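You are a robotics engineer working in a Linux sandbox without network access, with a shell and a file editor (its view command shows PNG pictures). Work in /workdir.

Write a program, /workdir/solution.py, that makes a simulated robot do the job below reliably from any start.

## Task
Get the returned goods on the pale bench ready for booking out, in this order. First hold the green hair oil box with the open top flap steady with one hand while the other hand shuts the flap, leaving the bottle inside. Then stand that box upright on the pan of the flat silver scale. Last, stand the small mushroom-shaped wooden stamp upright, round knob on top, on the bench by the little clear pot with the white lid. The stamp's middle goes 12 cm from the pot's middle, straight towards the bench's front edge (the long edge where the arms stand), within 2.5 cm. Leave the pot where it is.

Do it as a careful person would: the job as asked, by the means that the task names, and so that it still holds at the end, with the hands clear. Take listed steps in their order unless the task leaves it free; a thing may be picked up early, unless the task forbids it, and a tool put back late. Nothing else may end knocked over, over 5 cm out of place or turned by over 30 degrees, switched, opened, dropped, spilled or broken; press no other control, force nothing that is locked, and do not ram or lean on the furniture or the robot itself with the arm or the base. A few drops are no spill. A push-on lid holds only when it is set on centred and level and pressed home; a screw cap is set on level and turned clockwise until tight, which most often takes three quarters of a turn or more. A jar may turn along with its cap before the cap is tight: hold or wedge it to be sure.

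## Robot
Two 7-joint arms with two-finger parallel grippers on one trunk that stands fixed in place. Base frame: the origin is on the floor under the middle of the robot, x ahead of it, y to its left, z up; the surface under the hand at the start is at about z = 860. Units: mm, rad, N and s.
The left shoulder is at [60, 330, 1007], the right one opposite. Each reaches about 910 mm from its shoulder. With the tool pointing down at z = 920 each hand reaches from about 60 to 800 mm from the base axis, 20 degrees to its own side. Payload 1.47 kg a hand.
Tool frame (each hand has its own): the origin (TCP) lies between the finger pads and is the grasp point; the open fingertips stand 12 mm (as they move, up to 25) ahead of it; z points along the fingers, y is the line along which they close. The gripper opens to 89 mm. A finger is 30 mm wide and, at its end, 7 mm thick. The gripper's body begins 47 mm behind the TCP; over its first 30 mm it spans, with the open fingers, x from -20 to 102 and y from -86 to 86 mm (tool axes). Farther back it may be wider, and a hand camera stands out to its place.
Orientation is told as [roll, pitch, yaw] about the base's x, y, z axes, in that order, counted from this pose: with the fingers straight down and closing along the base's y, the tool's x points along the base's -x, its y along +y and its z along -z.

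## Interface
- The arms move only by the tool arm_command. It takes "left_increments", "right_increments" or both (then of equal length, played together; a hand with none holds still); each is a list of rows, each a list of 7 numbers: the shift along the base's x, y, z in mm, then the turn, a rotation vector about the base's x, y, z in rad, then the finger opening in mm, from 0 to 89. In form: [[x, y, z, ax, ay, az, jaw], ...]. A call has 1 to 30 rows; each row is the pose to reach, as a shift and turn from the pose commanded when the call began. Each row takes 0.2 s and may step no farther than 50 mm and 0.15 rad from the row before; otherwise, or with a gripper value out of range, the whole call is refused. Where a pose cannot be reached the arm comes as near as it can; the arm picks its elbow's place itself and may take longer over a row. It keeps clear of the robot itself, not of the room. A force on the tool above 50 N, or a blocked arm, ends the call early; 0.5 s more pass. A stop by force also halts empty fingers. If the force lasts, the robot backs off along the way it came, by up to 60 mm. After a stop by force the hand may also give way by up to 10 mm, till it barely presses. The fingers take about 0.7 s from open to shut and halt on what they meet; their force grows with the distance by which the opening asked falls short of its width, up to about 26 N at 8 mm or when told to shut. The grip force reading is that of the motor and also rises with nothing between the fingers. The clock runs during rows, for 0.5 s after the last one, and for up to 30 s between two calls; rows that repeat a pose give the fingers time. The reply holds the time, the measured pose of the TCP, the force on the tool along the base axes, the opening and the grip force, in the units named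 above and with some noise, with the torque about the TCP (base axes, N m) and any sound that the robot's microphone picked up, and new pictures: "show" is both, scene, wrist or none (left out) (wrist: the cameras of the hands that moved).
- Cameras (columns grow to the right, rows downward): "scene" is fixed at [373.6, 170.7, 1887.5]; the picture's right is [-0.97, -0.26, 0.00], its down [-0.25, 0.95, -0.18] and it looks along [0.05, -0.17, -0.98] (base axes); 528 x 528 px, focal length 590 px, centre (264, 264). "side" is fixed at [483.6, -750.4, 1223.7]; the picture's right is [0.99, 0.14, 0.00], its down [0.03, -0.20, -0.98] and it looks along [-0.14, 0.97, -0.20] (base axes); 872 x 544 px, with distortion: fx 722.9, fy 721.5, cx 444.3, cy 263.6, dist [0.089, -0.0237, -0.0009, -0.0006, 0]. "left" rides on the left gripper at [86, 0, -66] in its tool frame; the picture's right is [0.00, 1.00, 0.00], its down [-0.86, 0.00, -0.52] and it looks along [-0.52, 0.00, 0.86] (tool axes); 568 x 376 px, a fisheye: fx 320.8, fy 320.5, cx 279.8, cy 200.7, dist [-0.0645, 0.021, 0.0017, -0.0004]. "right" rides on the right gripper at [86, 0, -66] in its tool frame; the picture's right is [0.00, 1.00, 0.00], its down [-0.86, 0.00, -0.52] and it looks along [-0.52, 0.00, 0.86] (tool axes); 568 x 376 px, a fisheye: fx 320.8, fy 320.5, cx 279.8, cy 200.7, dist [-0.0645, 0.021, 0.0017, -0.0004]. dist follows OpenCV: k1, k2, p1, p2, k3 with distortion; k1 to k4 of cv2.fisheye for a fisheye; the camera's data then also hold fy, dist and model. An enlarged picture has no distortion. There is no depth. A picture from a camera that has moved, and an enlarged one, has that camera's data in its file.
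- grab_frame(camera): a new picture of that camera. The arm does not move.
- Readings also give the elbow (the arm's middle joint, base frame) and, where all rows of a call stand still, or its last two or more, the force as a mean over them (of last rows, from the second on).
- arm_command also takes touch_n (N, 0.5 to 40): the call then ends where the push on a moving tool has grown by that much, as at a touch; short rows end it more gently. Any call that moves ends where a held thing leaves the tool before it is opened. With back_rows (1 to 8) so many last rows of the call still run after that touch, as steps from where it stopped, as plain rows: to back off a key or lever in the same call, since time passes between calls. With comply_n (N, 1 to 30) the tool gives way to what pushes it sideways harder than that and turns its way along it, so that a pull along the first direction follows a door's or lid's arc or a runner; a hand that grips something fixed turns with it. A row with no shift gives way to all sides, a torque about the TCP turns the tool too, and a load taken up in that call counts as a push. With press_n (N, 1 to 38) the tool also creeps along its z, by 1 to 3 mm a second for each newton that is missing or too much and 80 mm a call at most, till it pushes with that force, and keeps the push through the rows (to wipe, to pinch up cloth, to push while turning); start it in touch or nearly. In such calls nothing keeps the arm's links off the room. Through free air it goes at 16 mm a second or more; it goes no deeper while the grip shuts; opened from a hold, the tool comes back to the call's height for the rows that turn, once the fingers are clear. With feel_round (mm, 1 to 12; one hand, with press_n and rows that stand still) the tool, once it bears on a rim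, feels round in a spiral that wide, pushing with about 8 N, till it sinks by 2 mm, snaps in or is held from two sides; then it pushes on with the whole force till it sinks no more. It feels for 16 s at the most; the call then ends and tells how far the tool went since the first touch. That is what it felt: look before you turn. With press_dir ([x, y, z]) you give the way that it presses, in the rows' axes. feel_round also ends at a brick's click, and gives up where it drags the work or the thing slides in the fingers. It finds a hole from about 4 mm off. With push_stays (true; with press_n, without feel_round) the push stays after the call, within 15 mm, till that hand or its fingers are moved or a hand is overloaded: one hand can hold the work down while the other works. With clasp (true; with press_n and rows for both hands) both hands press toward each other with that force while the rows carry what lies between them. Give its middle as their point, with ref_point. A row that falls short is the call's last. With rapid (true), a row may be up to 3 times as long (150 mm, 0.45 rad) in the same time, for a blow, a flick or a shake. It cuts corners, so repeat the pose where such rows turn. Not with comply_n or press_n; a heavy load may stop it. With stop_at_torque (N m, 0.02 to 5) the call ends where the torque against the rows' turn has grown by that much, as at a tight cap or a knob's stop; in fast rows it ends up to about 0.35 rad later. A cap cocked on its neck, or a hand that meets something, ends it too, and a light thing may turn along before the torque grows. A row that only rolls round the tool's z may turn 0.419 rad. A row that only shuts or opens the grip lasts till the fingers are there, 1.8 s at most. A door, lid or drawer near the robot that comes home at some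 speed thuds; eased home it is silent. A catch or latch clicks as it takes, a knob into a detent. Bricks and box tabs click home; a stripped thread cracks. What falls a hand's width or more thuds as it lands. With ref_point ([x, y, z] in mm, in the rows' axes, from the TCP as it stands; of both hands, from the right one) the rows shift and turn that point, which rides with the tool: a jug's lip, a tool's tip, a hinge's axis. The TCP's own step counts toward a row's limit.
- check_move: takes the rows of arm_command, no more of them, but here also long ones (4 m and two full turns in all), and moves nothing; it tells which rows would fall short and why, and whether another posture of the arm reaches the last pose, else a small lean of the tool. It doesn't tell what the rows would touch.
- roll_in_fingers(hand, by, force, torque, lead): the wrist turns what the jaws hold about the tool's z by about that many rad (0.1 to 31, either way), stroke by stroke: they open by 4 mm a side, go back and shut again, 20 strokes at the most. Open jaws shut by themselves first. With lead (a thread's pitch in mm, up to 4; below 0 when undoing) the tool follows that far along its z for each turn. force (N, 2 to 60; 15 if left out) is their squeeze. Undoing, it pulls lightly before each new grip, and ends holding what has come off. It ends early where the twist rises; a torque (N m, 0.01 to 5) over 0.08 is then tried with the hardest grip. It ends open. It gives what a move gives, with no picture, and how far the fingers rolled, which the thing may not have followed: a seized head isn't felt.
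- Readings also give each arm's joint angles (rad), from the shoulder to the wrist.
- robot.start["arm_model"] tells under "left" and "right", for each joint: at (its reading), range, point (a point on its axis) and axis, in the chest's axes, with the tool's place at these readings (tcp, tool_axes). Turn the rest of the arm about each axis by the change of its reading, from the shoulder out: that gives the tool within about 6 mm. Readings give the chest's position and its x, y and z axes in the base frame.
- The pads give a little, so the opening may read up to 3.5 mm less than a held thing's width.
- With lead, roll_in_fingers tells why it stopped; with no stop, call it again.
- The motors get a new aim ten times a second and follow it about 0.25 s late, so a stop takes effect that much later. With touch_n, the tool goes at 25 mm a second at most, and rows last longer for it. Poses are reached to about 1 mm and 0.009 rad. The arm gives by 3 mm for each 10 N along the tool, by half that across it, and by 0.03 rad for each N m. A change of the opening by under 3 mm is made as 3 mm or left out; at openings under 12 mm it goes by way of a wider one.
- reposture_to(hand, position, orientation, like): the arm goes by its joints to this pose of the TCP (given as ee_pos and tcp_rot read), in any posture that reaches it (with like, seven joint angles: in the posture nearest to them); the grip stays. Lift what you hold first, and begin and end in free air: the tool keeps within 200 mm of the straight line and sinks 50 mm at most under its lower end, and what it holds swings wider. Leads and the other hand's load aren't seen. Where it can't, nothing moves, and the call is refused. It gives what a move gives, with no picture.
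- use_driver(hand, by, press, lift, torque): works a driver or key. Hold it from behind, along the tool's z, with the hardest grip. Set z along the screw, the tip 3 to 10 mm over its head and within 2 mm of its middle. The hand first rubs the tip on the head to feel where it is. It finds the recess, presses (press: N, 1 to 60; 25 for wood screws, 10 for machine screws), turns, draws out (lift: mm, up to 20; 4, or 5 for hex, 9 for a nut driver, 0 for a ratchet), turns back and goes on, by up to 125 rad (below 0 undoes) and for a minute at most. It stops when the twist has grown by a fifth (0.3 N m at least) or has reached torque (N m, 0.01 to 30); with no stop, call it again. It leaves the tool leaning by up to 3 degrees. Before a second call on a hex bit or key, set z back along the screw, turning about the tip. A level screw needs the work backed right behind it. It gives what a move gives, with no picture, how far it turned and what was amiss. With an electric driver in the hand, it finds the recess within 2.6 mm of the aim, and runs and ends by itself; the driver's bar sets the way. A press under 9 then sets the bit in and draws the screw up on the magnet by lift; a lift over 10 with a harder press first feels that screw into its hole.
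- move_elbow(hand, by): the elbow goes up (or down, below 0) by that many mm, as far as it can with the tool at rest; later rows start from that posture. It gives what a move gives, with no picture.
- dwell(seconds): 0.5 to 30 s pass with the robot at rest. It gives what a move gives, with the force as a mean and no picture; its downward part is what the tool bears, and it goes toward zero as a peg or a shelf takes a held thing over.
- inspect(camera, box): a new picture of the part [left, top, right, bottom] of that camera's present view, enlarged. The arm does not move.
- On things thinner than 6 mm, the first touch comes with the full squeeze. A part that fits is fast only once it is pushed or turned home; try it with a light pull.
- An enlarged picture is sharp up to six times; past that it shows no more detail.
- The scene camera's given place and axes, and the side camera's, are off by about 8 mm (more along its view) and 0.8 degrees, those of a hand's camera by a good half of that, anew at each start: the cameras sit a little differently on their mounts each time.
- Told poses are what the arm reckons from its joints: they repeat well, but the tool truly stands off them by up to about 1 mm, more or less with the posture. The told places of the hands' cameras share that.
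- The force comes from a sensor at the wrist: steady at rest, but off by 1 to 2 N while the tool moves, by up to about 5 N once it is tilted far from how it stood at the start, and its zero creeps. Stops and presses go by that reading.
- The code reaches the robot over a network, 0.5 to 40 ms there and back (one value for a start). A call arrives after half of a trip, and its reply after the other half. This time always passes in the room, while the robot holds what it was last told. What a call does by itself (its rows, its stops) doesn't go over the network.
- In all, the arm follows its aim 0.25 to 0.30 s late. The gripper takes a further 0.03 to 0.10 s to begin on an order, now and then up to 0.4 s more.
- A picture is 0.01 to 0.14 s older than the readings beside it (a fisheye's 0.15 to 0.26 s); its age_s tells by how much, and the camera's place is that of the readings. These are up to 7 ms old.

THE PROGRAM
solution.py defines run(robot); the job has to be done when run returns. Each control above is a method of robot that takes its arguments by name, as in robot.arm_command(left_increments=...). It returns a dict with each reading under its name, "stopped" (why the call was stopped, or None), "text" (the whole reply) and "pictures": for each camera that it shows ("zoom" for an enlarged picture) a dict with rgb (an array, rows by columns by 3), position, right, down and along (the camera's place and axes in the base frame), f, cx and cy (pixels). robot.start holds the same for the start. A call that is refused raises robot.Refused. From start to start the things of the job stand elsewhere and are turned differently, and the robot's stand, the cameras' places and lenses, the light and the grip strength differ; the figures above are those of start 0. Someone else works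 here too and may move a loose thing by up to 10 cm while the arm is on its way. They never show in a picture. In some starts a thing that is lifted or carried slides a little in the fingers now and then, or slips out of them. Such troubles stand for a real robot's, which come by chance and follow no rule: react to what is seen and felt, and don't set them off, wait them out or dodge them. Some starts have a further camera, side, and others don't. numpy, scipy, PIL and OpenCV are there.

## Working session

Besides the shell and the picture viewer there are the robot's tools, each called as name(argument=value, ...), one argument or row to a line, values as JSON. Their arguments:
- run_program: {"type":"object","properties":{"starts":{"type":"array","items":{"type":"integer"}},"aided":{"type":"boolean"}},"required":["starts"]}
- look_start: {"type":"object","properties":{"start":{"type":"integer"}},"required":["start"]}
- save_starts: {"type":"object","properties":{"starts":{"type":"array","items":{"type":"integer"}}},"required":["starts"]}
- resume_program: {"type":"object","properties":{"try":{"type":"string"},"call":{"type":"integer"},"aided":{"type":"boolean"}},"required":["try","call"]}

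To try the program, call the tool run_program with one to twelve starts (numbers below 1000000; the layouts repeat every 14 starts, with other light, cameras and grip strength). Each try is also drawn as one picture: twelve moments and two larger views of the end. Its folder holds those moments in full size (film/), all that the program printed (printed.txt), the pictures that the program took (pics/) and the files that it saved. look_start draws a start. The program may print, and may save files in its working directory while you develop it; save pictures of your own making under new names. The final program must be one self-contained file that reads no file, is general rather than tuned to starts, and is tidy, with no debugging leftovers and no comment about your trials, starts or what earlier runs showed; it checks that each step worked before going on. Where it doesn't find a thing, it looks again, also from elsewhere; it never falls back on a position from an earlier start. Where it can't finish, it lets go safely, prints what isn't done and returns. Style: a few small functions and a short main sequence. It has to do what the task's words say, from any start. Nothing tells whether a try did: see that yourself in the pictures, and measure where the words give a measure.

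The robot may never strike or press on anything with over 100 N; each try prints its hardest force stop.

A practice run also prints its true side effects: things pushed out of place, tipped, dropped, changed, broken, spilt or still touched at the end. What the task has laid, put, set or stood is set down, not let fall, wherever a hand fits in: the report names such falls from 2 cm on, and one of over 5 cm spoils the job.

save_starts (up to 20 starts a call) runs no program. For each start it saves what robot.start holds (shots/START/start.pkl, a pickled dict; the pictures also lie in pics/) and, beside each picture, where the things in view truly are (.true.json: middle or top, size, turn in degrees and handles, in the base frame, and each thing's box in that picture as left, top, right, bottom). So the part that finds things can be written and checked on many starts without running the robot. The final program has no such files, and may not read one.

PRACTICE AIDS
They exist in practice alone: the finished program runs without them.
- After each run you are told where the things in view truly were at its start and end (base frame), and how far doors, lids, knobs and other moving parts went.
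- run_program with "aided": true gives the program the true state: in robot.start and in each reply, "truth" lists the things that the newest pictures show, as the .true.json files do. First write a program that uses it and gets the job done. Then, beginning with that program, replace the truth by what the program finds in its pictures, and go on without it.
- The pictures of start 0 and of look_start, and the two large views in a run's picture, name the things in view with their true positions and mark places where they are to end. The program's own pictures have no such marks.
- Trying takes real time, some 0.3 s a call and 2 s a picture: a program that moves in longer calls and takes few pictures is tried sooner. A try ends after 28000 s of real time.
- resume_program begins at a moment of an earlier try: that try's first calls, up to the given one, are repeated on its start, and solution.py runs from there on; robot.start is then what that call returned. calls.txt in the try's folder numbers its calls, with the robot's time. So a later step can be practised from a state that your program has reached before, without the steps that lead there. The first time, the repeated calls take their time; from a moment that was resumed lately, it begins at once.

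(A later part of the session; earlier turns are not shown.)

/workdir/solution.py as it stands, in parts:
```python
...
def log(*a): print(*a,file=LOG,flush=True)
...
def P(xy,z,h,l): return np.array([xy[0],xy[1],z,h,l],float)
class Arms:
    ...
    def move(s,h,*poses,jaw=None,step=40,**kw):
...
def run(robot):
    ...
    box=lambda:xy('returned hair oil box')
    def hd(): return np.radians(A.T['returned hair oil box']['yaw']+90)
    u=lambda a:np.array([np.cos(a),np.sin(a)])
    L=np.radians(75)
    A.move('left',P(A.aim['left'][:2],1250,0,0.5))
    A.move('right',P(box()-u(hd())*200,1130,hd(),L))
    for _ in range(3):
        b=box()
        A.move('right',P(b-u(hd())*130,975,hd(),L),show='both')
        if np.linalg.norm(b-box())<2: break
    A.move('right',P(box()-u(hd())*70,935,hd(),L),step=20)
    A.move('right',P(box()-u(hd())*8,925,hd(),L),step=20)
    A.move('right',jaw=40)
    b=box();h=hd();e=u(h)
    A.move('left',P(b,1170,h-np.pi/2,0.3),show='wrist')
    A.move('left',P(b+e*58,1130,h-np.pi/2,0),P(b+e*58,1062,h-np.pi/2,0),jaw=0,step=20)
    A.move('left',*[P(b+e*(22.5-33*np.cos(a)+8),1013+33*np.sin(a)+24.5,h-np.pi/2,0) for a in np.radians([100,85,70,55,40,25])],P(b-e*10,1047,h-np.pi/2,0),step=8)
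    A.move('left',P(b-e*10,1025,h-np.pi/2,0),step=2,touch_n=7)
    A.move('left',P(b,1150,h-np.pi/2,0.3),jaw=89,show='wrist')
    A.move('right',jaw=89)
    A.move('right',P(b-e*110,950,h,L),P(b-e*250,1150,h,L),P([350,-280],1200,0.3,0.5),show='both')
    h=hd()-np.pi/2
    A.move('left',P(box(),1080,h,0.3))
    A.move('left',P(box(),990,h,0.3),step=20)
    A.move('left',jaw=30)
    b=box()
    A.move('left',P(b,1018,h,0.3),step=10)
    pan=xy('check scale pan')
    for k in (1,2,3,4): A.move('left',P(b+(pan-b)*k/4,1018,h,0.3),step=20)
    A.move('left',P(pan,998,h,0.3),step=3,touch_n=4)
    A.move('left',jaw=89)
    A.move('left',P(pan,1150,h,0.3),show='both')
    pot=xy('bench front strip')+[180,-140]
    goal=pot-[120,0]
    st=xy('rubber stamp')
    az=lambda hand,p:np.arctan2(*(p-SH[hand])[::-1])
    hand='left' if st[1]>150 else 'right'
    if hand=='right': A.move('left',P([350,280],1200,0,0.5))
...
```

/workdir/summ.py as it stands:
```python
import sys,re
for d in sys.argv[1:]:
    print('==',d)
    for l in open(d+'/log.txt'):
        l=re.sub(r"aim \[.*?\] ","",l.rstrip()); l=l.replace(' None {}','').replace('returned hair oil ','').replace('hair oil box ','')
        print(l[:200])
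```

```bash
cd /workdir; ls runs/004_start5; cat runs/004_start5/printed.txt; python3 summ.py runs/004_start5 | sed 's/ q \[.*\]//' | head -64; for i in 1 2 3 4 9; do echo $i; grep -o " w [0-9.]* [0-9.]*" runs/004_start$i/log.txt | awk '{if($2>20&&$2<60)printf "%s/%s ",$2,$3}'; echo; done
```

```text
calls.txt
film
film.png
log.txt
pics
printed.txt
solution.py
== runs/004_start5
left 5.2 at [383.3, 259.4, 1250.0] F [-0.1, 0.6, -0.1] w 88.8 0.1
right 8.8 at [460.2, -100.1, 1130.4] F [0.8, -0.3, 1.0] w 88.8 0.0
right 10.4 at [460.5, -29.4, 974.7] F [0.7, -0.4, 1.0] w 88.8 0.1
right 11.8 at [459.9, 30.1, 935.2] F [1.1, -0.3, 1.1] w 88.8 0.0
right 13.1 at [460.2, 91.8, 924.9] F [0.8, -0.4, 0.8] w 88.8 0.2
right 14.3 at [459.9, 92.0, 925.0] F [0.8, -0.3, 0.9] w 55.9 27.8
left 16.6 at [459.4, 100.1, 1170.0] F [0.0, 0.0, 0.0] w 88.8 0.0
left 19.6 at [459.6, 157.8, 1062.5] F [-0.3, -0.2, -0.1] w 0.0 23.1
left 23.2 at [459.8, 90.0, 1047.0] F [-0.1, 0.2, 0.2] w 0.0 22.6
      * flap ([460.0, 99.0, 1018.0], None, None, 14.5)
left 25.5 at [460.0, 89.4, 1037.4] F [-0.3, 0.5, 0.8] w 0.0 22.2 stopped in row 9 (left hand): the force on the tool changed by as much as was asked; the command
      * flap ([460.0, 98.0, 1012.0], None, None, -0.0)
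left 27.2 at [460.0, 100.5, 1150.2] F [-0.1, 0.3, 0.1] w 88.8 0.1
right 28.3 at [459.7, 92.1, 925.0] F [0.8, -0.4, 1.0] w 88.8 0.0
right 33.1 at [350.5, -280.2, 1200.2] F [0.5, 0.1, 0.1] w 88.8 0.0
left 34.2 at [459.5, 100.4, 1079.3] F [0.1, -0.3, 0.0] w 88.8 0.1
left 35.8 at [459.6, 100.8, 989.9] F [-0.1, 0.1, 0.3] w 88.8 0.1
left 37.0 at [460.1, 100.4, 990.2] F [-1.0, 0.5, 1.6] w 41.3 27.9 None {'heard': 'crack'}
      * box ([460.0, 101.0, 936.0], 0.0, 0, None)
      * flap ([460.0, 99.0, 1012.0], None, None, -0.0)
left 38.2 at [460.0, 101.2, 1017.6] F [-0.2, 0.0, -1.8] w 41.3 28.4
      * box ([460.0, 102.0, 963.0], 0.0, 0, None)
      * flap ([460.0, 100.0, 1040.0], None, None, 0.0)
left 39.3 at [507.2, 138.5, 1018.1] F [0.1, 0.2, -1.8] w 41.3 28.3
      * box ([507.0, 139.0, 964.0], 0.0, 0, None)
      * flap ([508.0, 137.0, 1040.0], None, None, 0.0)
left 40.6 at [554.2, 175.7, 1017.5] F [-0.1, 0.2, -1.8] w 41.3 28.4
      * box ([554.0, 177.0, 963.0], 0.0, 0, None)
      * flap ([554.0, 174.0, 1040.0], None, None, 0.0)
left 41.8 at [601.2, 212.9, 1017.8] F [-0.1, 0.2, -1.4] w 40.8 27.6
      * box ([601.0, 214.0, 964.0], 0.0, 0, None)
      * flap ([602.0, 212.0, 1040.0], None, None, 0.1)
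left 43.0 at [648.4, 250.0, 1018.0] F [0.3, -0.3, -1.8] w 40.8 28.2
      * box ([649.0, 251.0, 964.0], 0.0, 0, None)
      * flap ([649.0, 249.0, 1040.0], None, None, 0.1)
left 44.7 at [648.7, 250.8, 1008.2] F [-0.4, 0.0, -0.3] w 40.8 27.7 stopped in row 6 (left hand): the force on the tool changed by as much as was asked; the comm
      * box ([649.0, 251.0, 954.0], 0.0, 0, None)
      * flap ([649.0, 249.0, 1030.0], None, None, 0.1)
left 45.9 at [648.0, 250.2, 1008.3] F [0.1, 0.1, 0.1] w 88.8 0.0
      * box ([649.0, 252.0, 954.0], 0.0, 0, None)
      * flap ([649.0, 250.0, 1030.0], None, None, -0.0)
left 47.3 at [646.9, 249.9, 1149.3] F [0.1, -0.1, -0.3] w 88.8 0.1
left 49.7 at [348.8, 279.4, 1200.1] F [-0.1, 0.0, 0.0] w 88.8 0.1
right 53.1 at [696.5, 77.5, 1100.0] F [0.3, 0.0, 0.3] w 88.8 0.0
right 54.5 at [687.3, 71.7, 999.5] F [0.3, -0.1, 0.1] w 70.1 0.0
right 56.2 at [729.5, 99.4, 920.9] F [0.0, 0.1, 0.1] w 70.1 0.1
right 57.4 at [729.4, 99.4, 920.7] F [0.1, 0.1, 0.3] w 30.5 27.9
      * rubber stamp ([730.0, 98.0, 899.0], -90.0, 0, None)
right 58.5 at [729.4, 98.7, 949.2] F [0.0, -0.2, -0.5] w 30.5 28.0
      * rubber stamp ([729.0, 98.0, 928.0], -90.0, 0, None)
right 59.3 at [729.5, 98.6, 948.8] F [0.1, -0.2, -0.2] w 30.5 28.1
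      * rubber stamp ([729.0, 98.0, 927.0], -90.0, 0, None)
right 60.1 at [729.5, 98.6, 948.9] F [0.1, -0.1, -0.3] w 30.5 27.6
right 62.2 at [620.1, 18.6, 948.8] F [0.5, -0.1, -0.2] w 30.5 28.0
      * rubber stamp ([620.0, 18.0, 927.0], -97.0, 0, None)
right 64.3 at [510.2, -59.7, 949.0] F [0.5, 0.0, -0.4] w 30.5 27.5
      * rubber stamp ([510.0, -60.0, 927.0], -104.0, 0, None)
right 65.7 at [494.7, -124.9, 948.9] F [0.0, 0.0, -0.5] w 30.5 28.1
      * rubber stamp ([494.0, -125.0, 927.0], -104.0, 0, None)
right 67.2 at [480.0, -189.9, 949.0] F [0.3, -0.2, -0.6] w 30.5 27.7
      * rubber stamp ([479.0, -192.0, 928.0], -104.0, 4, None)
right 70.2 at [480.8, -189.5, 921.8] F [-0.2, 0.1, 1.0] w 30.5 27.9 stopped in row 12 (right hand): the force on the tool changed by as much as was asked; the 
      * rubber stamp ([479.0, -192.0, 901.0], -104.0, 4, None)
1
56.2/28.2 41.3/27.9 41.3/28.5 41.3/27.3 41.3/27.9 41.3/28.0 41.3/28.2 41.3/28.0 30.4/28.1 30.4/28.3 30.4/27.7 30.4/27.9 30.4/28.1 30.4/27.8 30.4/27.9 30.4/27.9 30.4/28.5 
2
56.0/20.3 43.5/20.1 43.2/19.8 43.2/20.0 43.2/20.7 43.2/19.5 43.2/20.1 43.2/19.9 30.7/19.2 30.7/19.8 30.7/19.5 30.7/20.0 30.7/19.9 30.7/20.2 30.7/20.1 30.7/19.9 30.7/20.3 
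3
56.1/28.2 41.5/27.6 41.5/27.9 41.5/28.3 41.5/28.2 41.5/28.0 41.5/27.9 41.5/27.5 31.3/27.9 31.3/28.0 31.3/28.3 31.3/27.8 31.3/27.7 31.3/27.5 31.3/27.5 31.3/28.3 31.3/28.3 
4
56.1/28.4 41.5/27.6 41.5/28.0 41.5/27.6 41.5/27.5 41.5/28.0 41.5/28.4 41.5/28.3 30.4/28.1 30.4/27.7 30.4/27.7 30.4/27.9 30.4/27.5 30.4/27.6 30.4/28.0 30.1/27.5 30.1/27.5 
9
56.1/27.6 41.2/27.8 41.2/27.9 41.2/27.9 41.2/27.7 41.2/28.1 41.2/28.6 41.2/28.0 30.4/28.0 30.4/28.1 30.4/28.0 30.4/28.0 30.4/27.3 30.4/27.8 30.4/27.8 30.4/27.9 30.4/28.1 
```

```bash
cd /workdir; mkdir -p old; cp solution.py old/aided1.py; python3 - <<'E'
s=open('old/aided1.py').read()
i=s.index("    A.move('right',jaw=40)")
j=s.index("    b=box();h=hd();e=u(h)")
k=s.index("    h=hd()-np.pi/2\n")
s=s[:i]+"""    for w in (58,57,56,55,54,53,52):
        A.move('right',jaw=66); A.move('right',jaw=w); log('ASK',w,A.now['right_width'],A.now['right_grasp_force'])
"""+s[j:k].replace(",show='both'","").replace(",show='wrist'","")+"""    h=hd()-np.pi/2
    for hh,ws in ((h-np.pi/2,(57,56,55,54,53,52,50,47)),(h,(46,45,44,43,42,41,40,38))):
        A.move('left',P(box(),1090,A.aim['left'][3],0.3),jaw=89)
        A.move('left',P(box(),1090,hh,0.3))
        A.move('left',P(box(),990,hh,0.3),step=20)
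        for w in ws:
            A.move('left',jaw=ws[0]+9); A.move('left',jaw=w); log('ASK',w,A.now['left_width'],A.now['left_grasp_force'],A.now.get('heard'))
        A.move('left',jaw=89)
"""
open('solution.py','w').write(s)
E
```

```text
(no output)
```

run_program(
  starts=[5,2],
  aided=true,
)

```text
start 5: the program ran to its end; ended at 93 s after 66 calls; force stops 0; side effects: none; picture: runs/005_start5/film.png
truly, at the start (base frame, mm): returned hair oil box middle [460.0, 100.0, 936.0], turned 0.0 degrees; hair oil box flap middle [460.0, 126.0, 1037.0], turned to 100.0 degrees (shut 0.0, open 160.0); check scale pan top [648.0, 250.0, 878.0], turned -90.0 degrees; rubber stamp middle [729.0, 99.0, 899.0], turned -90.0 degrees; bench front strip top [420.0, -50.0, 860.0], turned -90.0 degrees; hair oil flask middle [460.0, 100.0, 933.0], turned 0.0 degrees; check scale tare button middle [544.0, 195.0, 879.0], slid to -0.0 (shut 0.0, open 2.0); check scale middle [630.0, 250.0, 869.0], turned -90.0 degrees; return slip card middle [490.0, 500.0, 860.0], turned -90.0 degrees; old yellow offer ticket middle [630.0, 420.0, 860.0], turned -102.0 degrees
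truly, at the end (base frame, mm): returned hair oil box middle [460.0, 100.0, 936.0], turned 0.0 degrees; hair oil box flap middle [460.0, 98.0, 1012.0], turned to -0.0 degrees (shut 0.0, open 160.0); check scale pan top [648.0, 250.0, 878.0], turned -90.0 degrees; rubber stamp middle [729.0, 99.0, 899.0], turned -90.0 degrees; bench front strip top [420.0, -50.0, 860.0], turned -90.0 degrees; hair oil flask middle [460.0, 100.0, 933.0], turned 0.0 degrees; check scale tare button middle [544.0, 195.0, 879.0], slid to -0.0 (shut 0.0, open 2.0); check scale middle [630.0, 250.0, 869.0], turned -90.0 degrees; sample pot lid middle [600.0, -190.0, 897.0], turned -90.0 degrees; sample pot middle [600.0, -190.0, 880.0], turned -90.0 degrees; old yellow offer ticket middle [630.0, 420.0, 860.0], turned -102.0 degrees; green print key middle [815.0, 308.0, 933.0], slid to -0.0 (shut 0.0, open 4.0); return slip card middle [490.0, 500.0, 860.0], turned -90.0 degrees; ticket station power switch middle [814.0, 363.0, 932.0], turned to 8.0 degrees (shut -8.0, open 8.0)
truly, parts that move: hair oil box flap turns from 0 (shut) to 160 (open) degrees: 100 at the start, -0 to 100 on the way, -0 at the end; check scale tare button slides from 0 (shut) to 2 (open) mm: -0 at the start, -0 to -0 on the way, -0 at the end; green print key slides from 0 (shut) to 4 (open) mm: -0 at the start, -0 to -0 on the way, -0 at the end; ticket station power switch turns from -8 (shut) to 8 (open) degrees: 8 at the start, 8 to 8 on the way, 8 at the end

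start 2: the program ran to its end; ended at 91 s after 66 calls; force stops 0; side effects: none; picture: runs/005_start2/film.png
truly, at the start (base frame, mm): returned hair oil box middle [460.0, 100.0, 936.0], turned 0.0 degrees; hair oil box flap middle [460.0, 126.0, 1037.0], turned to 100.0 degrees (shut 0.0, open 160.0); check scale pan top [648.0, 250.0, 878.0], turned -90.0 degrees; rubber stamp middle [733.0, 8.0, 899.0], turned -90.0 degrees; bench front strip top [420.0, -50.0, 860.0], turned -90.0 degrees; hair oil flask middle [460.0, 100.0, 933.0], turned 0.0 degrees; sample pot lid middle [600.0, -190.0, 897.0], turned -90.0 degrees; sample pot middle [600.0, -190.0, 880.0], turned -90.0 degrees
truly, at the end (base frame, mm): returned hair oil box middle [460.0, 100.0, 936.0], turned 0.0 degrees; hair oil box flap middle [460.0, 98.0, 1012.0], turned to -0.0 degrees (shut 0.0, open 160.0); check scale pan top [648.0, 250.0, 878.0], turned -90.0 degrees; rubber stamp middle [733.0, 8.0, 899.0], turned -90.0 degrees; bench front strip top [420.0, -50.0, 860.0], turned -90.0 degrees; hair oil flask middle [460.0, 100.0, 933.0], turned 0.0 degrees; check scale tare button middle [544.0, 195.0, 879.0], slid to -0.0 (shut 0.0, open 2.0); check scale middle [630.0, 250.0, 869.0], turned -90.0 degrees; sample pot lid middle [600.0, -190.0, 897.0], turned -90.0 degrees; sample pot middle [600.0, -190.0, 880.0], turned -90.0 degrees; old yellow offer ticket middle [630.0, 420.0, 860.0], turned -102.0 degrees; green print key middle [815.0, 308.0, 933.0], slid to -0.0 (shut 0.0, open 4.0); return slip card middle [490.0, 500.0, 860.0], turned -90.0 degrees; ticket station power switch middle [814.0, 363.0, 932.0], turned to 8.0 degrees (shut -8.0,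 open 8.0)
truly, parts that move: hair oil box flap turns from 0 (shut) to 160 (open) degrees: 100 at the start, -0 to 100 on the way, -0 at the end; check scale tare button slides from 0 (shut) to 2 (open) mm: -0 at the start, -0 to -0 on the way, -0 at the end; green print key slides from 0 (shut) to 4 (open) mm: -0 at the start, -0 to -0 on the way, -0 at the end; ticket station power switch turns from -8 (shut) to 8 (open) degrees: 8 at the start, 8 to 8 on the way, 8 at the end
```

```bash
cd /workdir; for i in 5 2; do grep "ASK\|heard" runs/005_start$i/log.txt | cut -c1-200 | tr '\n' ';'; echo; done
```

```text
ASK 58 58.1 0.0;ASK 57 56.9 0.0;ASK 56 55.9 1.0;ASK 55 55.9 1.9;ASK 54 55.7 4.3;ASK 53 55.7 5.8;ASK 52 55.9 9.2;left 38.4 aim [460.0, 90.0, 1025.0, 0.0, 0.0] at [459.6, 89.5, 1037.4] F [-0.5, 0.7, 1.1] w 0.0 22.1 q [0.4, -0.0, 0.2, 1.9, 0.0, 1.3, 0.5] stopped in row 9 (left hand): the force on the tool changed ;ASK 57 57.1 0.3 None;ASK 56 55.9 0.4 None;ASK 55 55.9 1.6 None;ASK 54 55.7 3.6 None;ASK 53 55.7 5.2 None;ASK 52 55.2 7.7 None;ASK 50 54.7 13.0 None;ASK 47 53.5 15.6 None;ASK 46 45.6 0.2 None;ASK 45 45.1 0.3 None;ASK 44 44.9 1.7 None;ASK 43 44.4 4.3 None;ASK 42 44.4 4.9 None;ASK 41 44.4 7.3 None;ASK 40 44.4 11.2 None;ASK 38 43.9 15.2 None;
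ASK 58 57.9 0.0;ASK 57 56.8 0.1;ASK 56 56.0 0.1;ASK 55 56.0 0.9;ASK 54 55.7 3.1;ASK 53 55.7 4.0;ASK 52 55.2 5.2;left 38.2 aim [460.0, 90.0, 1025.0, 0.0, 0.0] at [459.8, 89.8, 1037.5] F [-0.5, 0.3, 1.0] w 0.0 13.7 q [-0.3, -0.1, 0.8, 1.9, 0.1, 1.3, 0.5] stopped in row 8 (left hand): the force on the tool changed;ASK 57 56.8 0.0 None;ASK 56 56.0 0.1 None;ASK 55 56.0 1.1 None;ASK 54 55.7 3.2 None;ASK 53 55.7 3.8 None;ASK 52 55.2 5.0 None;ASK 50 55.2 8.6 None;ASK 47 54.7 12.5 None;ASK 46 46.1 0.2 None;ASK 45 44.8 0.5 None;ASK 44 44.8 1.3 None;ASK 43 44.8 2.9 None;ASK 42 44.5 3.8 None;ASK 41 44.5 5.7 None;ASK 40 44.5 7.5 None;ASK 38 44.0 10.9 None;
```

```bash
cd /workdir; sed -e "s/A.move('right',jaw=40)/A.move('right',jaw=50)/; s/A.move('left',jaw=30)/A.move('left',jaw=38)/" old/aided1.py > solution.py; cat > dist.py <<'E'
import sys,re
for d in sys.argv[1:]:
    L=open(d+'/log.txt').read().split('\n')
    ev=[]
    for i,l in enumerate(L):
        if l.startswith('      *') and 'flap' not in l:
            j=i
            while L[j].startswith('      *'): j-=1
            m=re.search(r' w ([\d.]+) ([\d.]+)',L[j])
            if float(m.group(2))<3 or ('box' not in l and 'stamp' not in l): ev.append((L[j][:60],l.strip()))
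        if 'heard' in l or ('stopped' in l and 'as much as was asked' not in l): ev.append((l[:300],''))
    print('==',d)
    for e in ev: print('  ',*e)
E
```

```text
(no output)
```

run_program(
  starts=[106,107,108,109,110,111,112,113],
  aided=true,
)

```text
start 106: the program ran to its end; ended at 73 s after 39 calls; force stops 0; side effects: none; picture: runs/006_start106/film.png
truly, at the start (base frame, mm): returned hair oil box middle [460.0, 150.0, 936.0], turned 0.0 degrees; hair oil box flap middle [460.0, 176.0, 1037.0], turned to 100.0 degrees (shut 0.0, open 160.0); check scale pan top [648.0, 300.0, 878.0], turned -90.0 degrees; rubber stamp middle [712.0, 79.0, 899.0], turned -90.0 degrees; bench front strip top [420.0, 0.0, 860.0], turned -90.0 degrees; sample pot lid middle [600.0, -140.0, 897.0], turned -90.0 degrees; hair oil flask middle [460.0, 150.0, 933.0], turned 0.0 degrees; sample pot middle [600.0, -140.0, 880.0], turned -90.0 degrees
truly, at the end (base frame, mm): returned hair oil box middle [648.0, 300.0, 954.0], turned 0.0 degrees; hair oil box flap middle [648.0, 298.0, 1030.0], turned to -0.0 degrees (shut 0.0, open 160.0); check scale pan top [648.0, 300.0, 878.0], turned -90.0 degrees; rubber stamp middle [480.0, -141.0, 899.0], turned -98.0 degrees; bench front strip top [420.0, 0.0, 860.0], turned -90.0 degrees; sample pot lid middle [600.0, -140.0, 897.0], turned -90.0 degrees; sample pot middle [600.0, -140.0, 880.0], turned -90.0 degrees; check scale tare button middle [544.0, 245.0, 879.0], slid to -0.0 (shut 0.0, open 2.0); hair oil flask middle [648.0, 300.0, 951.0], turned 0.0 degrees; check scale middle [630.0, 300.0, 869.0], turned -90.0 degrees
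truly, parts that move: hair oil box flap turns from 0 (shut) to 160 (open) degrees: 100 at the start, -0 to 100 on the way, -0 at the end; check scale tare button slides from 0 (shut) to 2 (open) mm: -0 at the start, -0 to -0 on the way, -0 at the end; green print key slides from 0 (shut) to 4 (open) mm: -0 at the start, -0 to -0 on the way, -0 at the end; ticket station power switch turns from -8 (shut) to 8 (open) degrees: 8 at the start, 8 to 8 on the way, 8 at the end; ticket roll lid turns from 0 (shut) to 105 (open) degrees: -0 at the start, -0 to -0 on the way, -0 at the end; slate blue tester bottle pump slides from 0 (shut) to 8 (open) mm: -0 at the start, -0 to -0 on the way, -0 at the end; copper brown shampoo bottle pump slides from 0 (shut) to 8 (open) mm: -0 at the start, -0 to -0 on the way, -0 at the end

start 107: the program ran to its end; ended at 70 s after 38 calls; force stops 0; side effects: none; picture: runs/006_start107/film.png
truly, at the start (base frame, mm): returned hair oil box middle [410.0, 100.0, 936.0], turned 0.0 degrees; hair oil box flap middle [410.0, 126.0, 1037.0], turned to 100.0 degrees (shut 0.0, open 160.0); check scale pan top [598.0, 250.0, 878.0], turned -90.0 degrees; rubber stamp middle [720.0, 208.0, 899.0], turned -90.0 degrees; bench front strip top [370.0, -50.0, 860.0], turned -90.0 degrees; hair oil flask middle [410.0, 100.0, 933.0], turned 0.0 degrees; sample pot lid middle [550.0, -190.0, 897.0], turned -90.0 degrees; sample pot middle [550.0, -190.0, 880.0], turned -90.0 degrees; check scale tare button middle [494.0, 195.0, 879.0], slid to -0.0 (shut 0.0, open 2.0)
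truly, at the end (base frame, mm): returned hair oil box middle [596.0, 249.0, 954.0], turned -5.0 degrees; hair oil box flap middle [596.0, 247.0, 1030.0], turned to -0.0 degrees (shut 0.0, open 160.0); check scale pan top [598.0, 250.0, 878.0], turned -90.0 degrees; rubber stamp middle [430.0, -189.0, 899.0], turned -76.0 degrees; bench front strip top [370.0, -50.0, 860.0], turned -90.0 degrees; sample pot lid middle [550.0, -190.0, 897.0], turned -90.0 degrees; sample pot middle [550.0, -190.0, 880.0], turned -90.0 degrees; check scale tare button middle [494.0, 195.0, 879.0], slid to -0.0 (shut 0.0, open 2.0)
truly, parts that move: hair oil box flap turns from 0 (shut) to 160 (open) degrees: 100 at the start, -0 to 100 on the way, -0 at the end; check scale tare button slides from 0 (shut) to 2 (open) mm: -0 at the start, -0 to -0 on the way, -0 at the end; green print key slides from 0 (shut) to 4 (open) mm: -0 at the start, -0 to -0 on the way, -0 at the end; ticket station power switch turns from -8 (shut) to 8 (open) degrees: 8 at the start, 8 to 8 on the way, 8 at the end; ticket roll lid turns from 0 (shut) to 105 (open) degrees: -0 at the start, -0 to -0 on the way, -0 at the end; slate blue tester bottle pump slides from 0 (shut) to 8 (open) mm: -0 at the start, -0 to -0 on the way, -0 at the end; copper brown shampoo bottle pump slides from 0 (shut) to 8 (open) mm: -0 at the start, -0 to -0 on the way, -0 at the end

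start 108: the program ran to its end; ended at 71 s after 39 calls; force stops 0; side effects: none; picture: runs/006_start108/film.png
truly, at the start (base frame, mm): returned hair oil box middle [410.0, 150.0, 936.0], turned 0.0 degrees; hair oil box flap middle [410.0, 176.0, 1037.0], turned to 100.0 degrees (shut 0.0, open 160.0); check scale pan top [598.0, 300.0, 878.0], turned -90.0 degrees; rubber stamp middle [703.0, 107.0, 899.0], turned -90.0 degrees; bench front strip top [370.0, 0.0, 860.0], turned -90.0 degrees; hair oil flask middle [410.0, 150.0, 933.0], turned 0.0 degrees; sample pot lid middle [550.0, -140.0, 897.0], turned -90.0 degrees; sample pot middle [550.0, -140.0, 880.0], turned -90.0 degrees
truly, at the end (base frame, mm): returned hair oil box middle [599.0, 300.0, 954.0], turned -1.0 degrees; hair oil box flap middle [599.0, 298.0, 1030.0], turned to -0.0 degrees (shut 0.0, open 160.0); check scale pan top [598.0, 300.0, 878.0], turned -90.0 degrees; rubber stamp middle [431.0, -141.0, 899.0], turned -97.0 degrees; bench front strip top [370.0, 0.0, 860.0], turned -90.0 degrees; sample pot lid middle [550.0, -140.0, 897.0], turned -90.0 degrees; sample pot middle [550.0, -140.0, 880.0], turned -90.0 degrees; check scale tare button middle [494.0, 245.0, 879.0], slid to -0.0 (shut 0.0, open 2.0); hair oil flask middle [599.0, 300.0, 951.0], turned -1.0 degrees; check scale middle [580.0, 300.0, 869.0], turned -90.0 degrees; return slip card middle [440.0, 550.0, 860.0], turned -90.0 degrees
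truly, parts that move: hair oil box flap turns from 0 (shut) to 160 (open) degrees: 100 at the start, -0 to 100 on the way, -0 at the end; check scale tare button slides from 0 (shut) to 2 (open) mm: -0 at the start, -0 to -0 on the way, -0 at the end; green print key slides from 0 (shut) to 4 (open) mm: -0 at the start, -0 to -0 on the way, -0 at the end; ticket station power switch turns from -8 (shut) to 8 (open) degrees: 8 at the start, 8 to 8 on the way, 8 at the end; ticket roll lid turns from 0 (shut) to 105 (open) degrees: -0 at the start, -0 to -0 on the way, -0 at the end; slate blue tester bottle pump slides from 0 (shut) to 8 (open) mm: -0 at the start, -0 to -0 on the way, -0 at the end; copper brown shampoo bottle pump slides from 0 (shut) to 8 (open) mm: -0 at the start, -0 to -0 on the way, -0 at the end

start 109: the program ran to its end; ended at 74 s after 39 calls; force stops 0; side effects: none; picture: runs/006_start109/film.png
truly, at the start (base frame, mm): returned hair oil box middle [410.0, 100.0, 936.0], turned 0.0 degrees; hair oil box flap middle [410.0, 126.0, 1037.0], turned to 100.0 degrees (shut 0.0, open 160.0); check scale pan top [598.0, 250.0, 878.0], turned -90.0 degrees; rubber stamp middle [706.0, 6.0, 899.0], turned -90.0 degrees; bench front strip top [370.0, -50.0, 860.0], turned -90.0 degrees; hair oil flask middle [410.0, 100.0, 933.0], turned 0.0 degrees; sample pot lid middle [550.0, -190.0, 897.0], turned -90.0 degrees; sample pot middle [550.0, -190.0, 880.0], turned -90.0 degrees; check scale tare button middle [494.0, 195.0, 879.0], slid to -0.0 (shut 0.0, open 2.0)
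truly, at the end (base frame, mm): returned hair oil box middle [599.0, 251.0, 954.0], turned 0.0 degrees; hair oil box flap middle [599.0, 249.0, 1030.0], turned to 0.0 degrees (shut 0.0, open 160.0); check scale pan top [598.0, 250.0, 878.0], turned -90.0 degrees; rubber stamp middle [430.0, -191.0, 899.0], turned -96.0 degrees; bench front strip top [370.0, -50.0, 860.0], turned -90.0 degrees; sample pot lid middle [550.0, -190.0, 897.0], turned -90.0 degrees; sample pot middle [550.0, -190.0, 880.0], turned -90.0 degrees; hair oil flask middle [599.0, 251.0, 951.0], turned 0.0 degrees; check scale tare button middle [494.0, 195.0, 879.0], slid to -0.0 (shut 0.0, open 2.0); check scale middle [580.0, 250.0, 869.0], turned -90.0 degrees; return slip card middle [440.0, 500.0, 860.0], turned -90.0 degrees; old yellow offer ticket middle [580.0, 420.0, 860.0], turned -102.0 degrees
truly, parts that move: hair oil box flap turns from 0 (shut) to 160 (open) degrees: 100 at the start, -0 to 100 on the way, 0 at the end; check scale tare button slides from 0 (shut) to 2 (open) mm: -0 at the start, -0 to -0 on the way, -0 at the end; green print key slides from 0 (shut) to 4 (open) mm: -0 at the start, -0 to -0 on the way, -0 at the end; ticket station power switch turns from -8 (shut) to 8 (open) degrees: 8 at the start, 8 to 8 on the way, 8 at the end; ticket roll lid turns from 0 (shut) to 105 (open) degrees: -0 at the start, -0 to -0 on the way, -0 at the end; slate blue tester bottle pump slides from 0 (shut) to 8 (open) mm: -0 at the start, -0 to -0 on the way, -0 at the end; copper brown shampoo bottle pump slides from 0 (shut) to 8 (open) mm: -0 at the start, -0 to -0 on the way, -0 at the end

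start 110: the program ran to its end; ended at 73 s after 39 calls; force stops 0; side effects: returned oil tipped; returned oil flask tipped; picture: runs/006_start110/film.png
truly, at the start (base frame, mm): returned hair oil box middle [460.0, 100.0, 936.0], turned 0.0 degrees; hair oil box flap middle [460.0, 126.0, 1037.0], turned to 100.0 degrees (shut 0.0, open 160.0); check scale pan top [648.0, 250.0, 878.0], turned -90.0 degrees; rubber stamp middle [715.0, 109.0, 899.0], turned -90.0 degrees; bench front strip top [420.0, -50.0, 860.0], turned -90.0 degrees; hair oil flask middle [460.0, 100.0, 933.0], turned 0.0 degrees; sample pot lid middle [600.0, -190.0, 897.0], turned -90.0 degrees; sample pot middle [600.0, -190.0, 880.0], turned -90.0 degrees; check scale tare button middle [544.0, 195.0, 879.0], slid to -0.0 (shut 0.0, open 2.0)
truly, at the end (base frame, mm): returned hair oil box middle [632.0, 245.0, 906.0], turned -14.0 degrees; hair oil box flap middle [708.0, 255.0, 906.0], turned to 0.0 degrees (shut 0.0, open 160.0); check scale pan top [664.0, 278.0, 878.0], turned -109.0 degrees; rubber stamp middle [479.0, -189.0, 899.0], turned -105.0 degrees; bench front strip top [420.0, -50.0, 860.0], turned -90.0 degrees; sample pot lid middle [600.0, -190.0, 897.0], turned -90.0 degrees; sample pot middle [600.0, -190.0, 880.0], turned -90.0 degrees; check scale tare button middle [548.0, 261.0, 879.0], slid to -0.0 (shut 0.0, open 2.0); hair oil flask middle [630.0, 247.0, 903.0], turned -81.0 degrees; return slip card middle [490.0, 500.0, 860.0], turned -90.0 degrees; check scale middle [647.0, 284.0, 869.0], turned -109.0 degrees
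truly, parts that move: hair oil box flap turns from 0 (shut) to 160 (open) degrees: 100 at the start, -0 to 100 on the way, 0 at the end; check scale tare button slides from 0 (shut) to 2 (open) mm: -0 at the start, -0 to -0 on the way, -0 at the end; green print key slides from 0 (shut) to 4 (open) mm: -0 at the start, -0 to -0 on the way, -0 at the end; ticket station power switch turns from -8 (shut) to 8 (open) degrees: 8 at the start, 8 to 8 on the way, 8 at the end; ticket roll lid turns from 0 (shut) to 105 (open) degrees: -0 at the start, -0 to -0 on the way, -0 at the end; slate blue tester bottle pump slides from 0 (shut) to 8 (open) mm: -0 at the start, -0 to -0 on the way, -0 at the end

start 111: the program ran to its end; ended at 74 s after 39 calls; force stops 0; side effects: none; picture: runs/006_start111/film.png
truly, at the start (base frame, mm): returned hair oil box middle [410.0, 100.0, 936.0], turned 0.0 degrees; hair oil box flap middle [410.0, 126.0, 1037.0], turned to 100.0 degrees (shut 0.0, open 160.0); check scale pan top [598.0, 250.0, 878.0], turned -90.0 degrees; rubber stamp middle [614.0, 86.0, 899.0], turned -90.0 degrees; bench front strip top [370.0, -50.0, 860.0], turned -90.0 degrees; hair oil flask middle [410.0, 100.0, 933.0], turned 0.0 degrees; sample pot lid middle [550.0, -190.0, 897.0], turned -90.0 degrees; check scale tare button middle [494.0, 195.0, 879.0], slid to -0.0 (shut 0.0, open 2.0)
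truly, at the end (base frame, mm): returned hair oil box middle [598.0, 250.0, 954.0], turned 1.0 degrees; hair oil box flap middle [598.0, 248.0, 1030.0], turned to -0.0 degrees (shut 0.0, open 160.0); check scale pan top [598.0, 250.0, 878.0], turned -90.0 degrees; rubber stamp middle [431.0, -189.0, 899.0], turned -106.0 degrees; bench front strip top [370.0, -50.0, 860.0], turned -90.0 degrees; sample pot lid middle [550.0, -190.0, 897.0], turned -90.0 degrees; sample pot middle [550.0, -190.0, 880.0], turned -90.0 degrees; hair oil flask middle [598.0, 250.0, 951.0], turned 1.0 degrees; check scale tare button middle [494.0, 195.0, 879.0], slid to -0.0 (shut 0.0, open 2.0); check scale middle [580.0, 250.0, 869.0], turned -90.0 degrees; return slip card middle [440.0, 500.0, 860.0], turned -90.0 degrees; old yellow offer ticket middle [580.0, 420.0, 860.0], turned -102.0 degrees
truly, parts that move: hair oil box flap turns from 0 (shut) to 160 (open) degrees: 100 at the start, -0 to 100 on the way, -0 at the end; check scale tare button slides from 0 (shut) to 2 (open) mm: -0 at the start, -0 to -0 on the way, -0 at the end; green print key slides from 0 (shut) to 4 (open) mm: -0 at the start, -0 to -0 on the way, -0 at the end; ticket station power switch turns from -8 (shut) to 8 (open) degrees: 8 at the start, 8 to 8 on the way, 8 at the end; ticket roll lid turns from 0 (shut) to 105 (open) degrees: -0 at the start, -0 to -0 on the way, -0 at the end; slate blue tester bottle pump slides from 0 (shut) to 8 (open) mm: -0 at the start, -0 to -0 on the way, -0 at the end

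start 112: the program ran to its end; ended at 71 s after 39 calls; force stops 0; side effects: none; picture: runs/006_start112/film.png
truly, at the start (base frame, mm): returned hair oil box middle [410.0, 100.0, 936.0], turned 0.0 degrees; hair oil box flap middle [410.0, 126.0, 1037.0], turned to 100.0 degrees (shut 0.0, open 160.0); check scale pan top [598.0, 250.0, 878.0], turned -90.0 degrees; rubber stamp middle [664.0, 35.0, 899.0], turned -90.0 degrees; bench front strip top [370.0, -50.0, 860.0], turned -90.0 degrees; hair oil flask middle [410.0, 100.0, 933.0], turned 0.0 degrees; check scale tare button middle [494.0, 195.0, 879.0], slid to -0.0 (shut 0.0, open 2.0); sample pot lid middle [550.0, -190.0, 897.0], turned -90.0 degrees; sample pot middle [550.0, -190.0, 880.0], turned -90.0 degrees; check scale middle [580.0, 250.0, 869.0], turned -90.0 degrees
truly, at the end (base frame, mm): returned hair oil box middle [597.0, 273.0, 954.0], turned 0.0 degrees; hair oil box flap middle [597.0, 271.0, 1030.0], turned to -0.0 degrees (shut 0.0, open 160.0); check scale pan top [598.0, 250.0, 878.0], turned -90.0 degrees; rubber stamp middle [429.0, -191.0, 899.0], turned -101.0 degrees; bench front strip top [370.0, -50.0, 860.0], turned -90.0 degrees; sample pot lid middle [550.0, -190.0, 897.0], turned -90.0 degrees; sample pot middle [550.0, -190.0, 880.0], turned -90.0 degrees; hair oil flask middle [597.0, 273.0, 951.0], turned 0.0 degrees; check scale tare button middle [494.0, 195.0, 879.0], slid to -0.0 (shut 0.0, open 2.0); check scale middle [580.0, 250.0, 869.0], turned -90.0 degrees; return slip card middle [440.0, 500.0, 860.0], turned -90.0 degrees; old yellow offer ticket middle [580.0, 420.0, 860.0], turned -102.0 degrees
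truly, parts that move: hair oil box flap turns from 0 (shut) to 160 (open) degrees: 100 at the start, -0 to 100 on the way, -0 at the end; check scale tare button slides from 0 (shut) to 2 (open) mm: -0 at the start, -0 to -0 on the way, -0 at the end; green print key slides from 0 (shut) to 4 (open) mm: -0 at the start, -0 to -0 on the way, -0 at the end; ticket station power switch turns from -8 (shut) to 8 (open) degrees: 8 at the start, 8 to 8 on the way, 8 at the end; ticket roll lid turns from 0 (shut) to 105 (open) degrees: -0 at the start, -0 to -0 on the way, -0 at the end; slate blue tester bottle pump slides from 0 (shut) to 8 (open) mm: -0 at the start, -0 to -0 on the way, -0 at the end; copper brown shampoo bottle pump slides from 0 (shut) to 8 (open) mm: -0 at the start, -0 to -0 on the way, -0 at the end

start 113: the program ran to its end; ended at 74 s after 39 calls; force stops 0; side effects: none; picture: runs/006_start113/film.png
truly, at the start (base frame, mm): returned hair oil box middle [460.0, 100.0, 936.0], turned 0.0 degrees; hair oil box flap middle [460.0, 126.0, 1037.0], turned to 100.0 degrees (shut 0.0, open 160.0); check scale pan top [648.0, 250.0, 878.0], turned -90.0 degrees; rubber stamp middle [625.0, 116.0, 899.0], turned -90.0 degrees; bench front strip top [420.0, -50.0, 860.0], turned -90.0 degrees; hair oil flask middle [460.0, 100.0, 933.0], turned 0.0 degrees; sample pot lid middle [600.0, -190.0, 897.0], turned -90.0 degrees; sample pot middle [600.0, -190.0, 880.0], turned -90.0 degrees; check scale tare button middle [544.0, 195.0, 879.0], slid to -0.0 (shut 0.0, open 2.0)
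truly, at the end (base frame, mm): returned hair oil box middle [649.0, 250.0, 954.0], turned 1.0 degrees; hair oil box flap middle [649.0, 248.0, 1030.0], turned to -0.0 degrees (shut 0.0, open 160.0); check scale pan top [648.0, 250.0, 878.0], turned -90.0 degrees; rubber stamp middle [480.0, -189.0, 899.0], turned -110.0 degrees; bench front strip top [420.0, -50.0, 860.0], turned -90.0 degrees; sample pot lid middle [600.0, -190.0, 897.0], turned -90.0 degrees; sample pot middle [600.0, -190.0, 880.0], turned -90.0 degrees; check scale tare button middle [544.0, 195.0, 879.0], slid to -0.0 (shut 0.0, open 2.0); hair oil flask middle [649.0, 250.0, 951.0], turned 0.0 degrees; return slip card middle [490.0, 500.0, 860.0], turned -90.0 degrees; check scale middle [630.0, 250.0, 869.0], turned -90.0 degrees
truly, parts that move: hair oil box flap turns from 0 (shut) to 160 (open) degrees: 100 at the start, -0 to 100 on the way, -0 at the end; check scale tare button slides from 0 (shut) to 2 (open) mm: -0 at the start, -0 to -0 on the way, -0 at the end; green print key slides from 0 (shut) to 4 (open) mm: -0 at the start, -0 to -0 on the way, -0 at the end; ticket station power switch turns from -8 (shut) to 8 (open) degrees: 8 at the start, 8 to 8 on the way, 8 at the end; ticket roll lid turns from 0 (shut) to 105 (open) degrees: -0 at the start, -0 to -0 on the way, -0 at the end; slate blue tester bottle pump slides from 0 (shut) to 8 (open) mm: -0 at the start, -0 to -0 on the way, -0 at the end
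```

```bash
cd /workdir; python3 dist.py runs/006_*
```

```text
== runs/006_start106
   left 24.4 aim [460.0, 140.0, 1025.0, 0.0, 0.0] at [460.3, 140.4, 1038.1] F [-0.6, 0.2, 1.3] w 0.0 22.0 q [-0.2, -0.1, 0.6, 2.0, 0.1, 1.3, 0.4] stopped in row 8 (left hand): the force on the tool changed by as much as was asked; the commanded pose now lies on the row's line, as far along as the tool  
   right 70.8 aim [480.8, -139.8, 921.3, 0.42, 0.55] at [480.6, * rubber stamp ([480.0, -141.0, 899.0], -98.0, 0, None)
== runs/006_start107
   left 24.2 aim [410.0, 90.0, 1025.0, 0.0, 0.0] at [410.3, 90.1, 1038.6] F [-0.4, 0.2, 1.2] w 0.0 22.3 q [0.2, -0.2, 0.4, 2.0, 0.1, 1.3, 0.5] stopped in row 8 (left hand): the force on the tool changed by as much as was asked; the commanded pose now lies on the row's line, as far along as the tool got 
   left 44.0 aim [598.4, 249.6, 1007.6, 0.0, 0.3] at [598.4, 24 * returned hair oil box ([598.0, 250.0, 954.0], 0.0, 0, None)
   left 50.7 aim [720.0, 208.0, 921.0, -1.2, 0.55] at [721.8, 2 * returned hair oil box ([596.0, 249.0, 954.0], -5.0, 0, None)
   left 50.7 aim [720.0, 208.0, 921.0, -1.2, 0.55] at [721.8, 2 * green print key ([766.0, 307.0, 933.0], None, None, -0.0)
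   left 50.7 aim [720.0, 208.0, 921.0, -1.2, 0.55] at [721.8, 2 * ticket station power switch ([764.0, 362.0, 932.0], None, None, 8.0)
   left 50.7 aim [720.0, 208.0, 921.0, -1.2, 0.55] at [721.8, 2 * price ticket station ([822.0, 390.0, 955.0], -90.0, 0, None)
   left 51.8 aim [720.0, 208.0, 921.0, -1.2, 0.55] at [719.5, 2 * price ticket station cord ([935.0, 233.0, 874.0], None, None, None)
== runs/006_start108
   left 24.2 aim [410.83, 140.0, 1025.0, -0.02, 0.0] at [411.4, 139.7, 1037.1] F [-0.2, -0.3, 0.5] w 0.0 14.5 q [-0.2, -0.3, 0.6, 2.1, 0.2, 1.3, 0.3] stopped in row 8 (left hand): the force on the tool changed by as much as was asked; the commanded pose now lies on the row's line, as far along as the t 
== runs/006_start109
   left 16.4 aim [411.0, 100.0, 1170.0, 0.0, 0.3] at [411.1, 10 * returned hair oil box ([410.0, 100.0, 936.0], 0.0, 0, None)
   left 24.5 aim [411.0, 90.0, 1025.0, 0.0, 0.0] at [411.1, 89.7, 1037.5] F [-0.4, 0.6, 1.2] w 0.0 21.0 q [0.3, -0.2, 0.3, 2.0, 0.1, 1.3, 0.6] stopped in row 9 (left hand): the force on the tool changed by as much as was asked; the commanded pose now lies on the row's line, as far along as the tool got 
   left 25.7 aim [411.0, 100.0, 1150.0, 0.0, 0.3] at [410.6, 10 * returned hair oil box ([410.0, 100.0, 936.0], 0.0, 0, None)
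   left 47.2 aim [597.9, 250.5, 1008.6, 0.0, 0.3] at [598.2, 25 * returned hair oil box ([599.0, 251.0, 954.0], 0.0, 0, None)
== runs/006_start110
   left 24.0 aim [459.17, 90.0, 1025.0, 0.02, 0.0] at [458.8, 90.1, 1037.4] F [-0.3, 0.4, 1.0] w 0.0 14.8 q [0.1, -0.0, 0.4, 1.9, 0.0, 1.3, 0.5] stopped in row 9 (left hand): the force on the tool changed by as much as was asked; the commanded pose now lies on the row's line, as far along as the tool g 
   left 39.3 aim [553.5, 175.0, 1018.0, 0.02, 0.3] at [553.6, 1 * check scale pan ([649.0, 252.0, 878.0], -92.0, None, None)
   left 39.3 aim [553.5, 175.0, 1018.0, 0.02, 0.3] at [553.6, 1 * check scale tare button ([544.0, 201.0, 879.0], None, None, -0.0)
   left 39.3 aim [553.5, 175.0, 1018.0, 0.02, 0.3] at [553.6, 1 * check scale ([631.0, 253.0, 869.0], -92.0, 0, None)
   left 40.6 aim [600.75, 212.5, 1018.0, 0.02, 0.3] at [599.9,  * check scale pan ([658.0, 268.0, 878.0], -102.0, None, None)
   left 40.6 aim [600.75, 212.5, 1018.0, 0.02, 0.3] at [599.9,  * check scale tare button ([545.0, 236.0, 879.0], None, None, -0.0)
   left 40.6 aim [600.75, 212.5, 1018.0, 0.02, 0.3] at [599.9,  * check scale ([641.0, 272.0, 869.0], -102.0, 0, None)
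   left 42.0 aim [648.0, 250.0, 1018.0, 0.02, 0.3] at [648.2, 2 * check scale pan ([664.0, 278.0, 878.0], -109.0, None, None)
   left 42.0 aim [648.0, 250.0, 1018.0, 0.02, 0.3] at [648.2, 2 * check scale ([647.0, 284.0, 869.0], -109.0, 0, None)
   left 42.0 aim [648.0, 250.0, 1018.0, 0.02, 0.3] at [648.2, 2 * check scale tare button ([548.0, 261.0, 879.0], None, None, -0.0)
   left 44.9 aim [648.4, 250.3, 1015.3, 0.02, 0.3] at [647.9, 2 * returned hair oil box ([632.0, 245.0, 906.0], -14.0, 90, None)
   right 70.8 aim [479.4, -190.4, 922.1, 0.32, 0.55] at [479.4, * rubber stamp ([479.0, -189.0, 899.0], -105.0, 0, None)
== runs/006_start111
   left 46.1 aim [597.4, 250.3, 1007.6, 0.02, 0.3] at [597.9, 2 * returned hair oil box ([598.0, 250.0, 954.0], 1.0, 0, None)
== runs/006_start112
   left 24.3 aim [410.0, 90.0, 1025.0, 0.0, 0.0] at [410.0, 90.3, 1037.0] F [-0.5, 0.2, 0.9] w 0.0 22.7 q [0.1, -0.2, 0.5, 2.0, 0.1, 1.3, 0.5] stopped in row 9 (left hand): the force on the tool changed by as much as was asked; the commanded pose now lies on the row's line, as far along as the tool got 
   left 45.1 aim [598.0, 250.2, 1011.1, 0.0, 0.3] at [598.2, 25 * returned hair oil box ([597.0, 272.0, 954.0], 0.0, 1, None)
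   left 46.5 aim [598.0, 250.0, 1150.0, 0.0, 0.3] at [597.3, 24 * returned hair oil box ([597.0, 273.0, 954.0], 0.0, 0, None)
   right 69.1 aim [430.1, -190.5, 921.2, 0.36, 0.55] at [430.2, * rubber stamp ([429.0, -191.0, 899.0], -101.0, 0, None)
== runs/006_start113
   left 24.4 aim [459.17, 90.0, 1025.0, 0.02, 0.0] at [459.6, 90.0, 1038.0] F [-0.1, 0.4, 0.6] w 0.0 21.8 q [0.2, -0.0, 0.4, 1.9, 0.0, 1.3, 0.5] stopped in row 8 (left hand): the force on the tool changed by as much as was asked; the commanded pose now lies on the row's line, as far along as the tool g 
```

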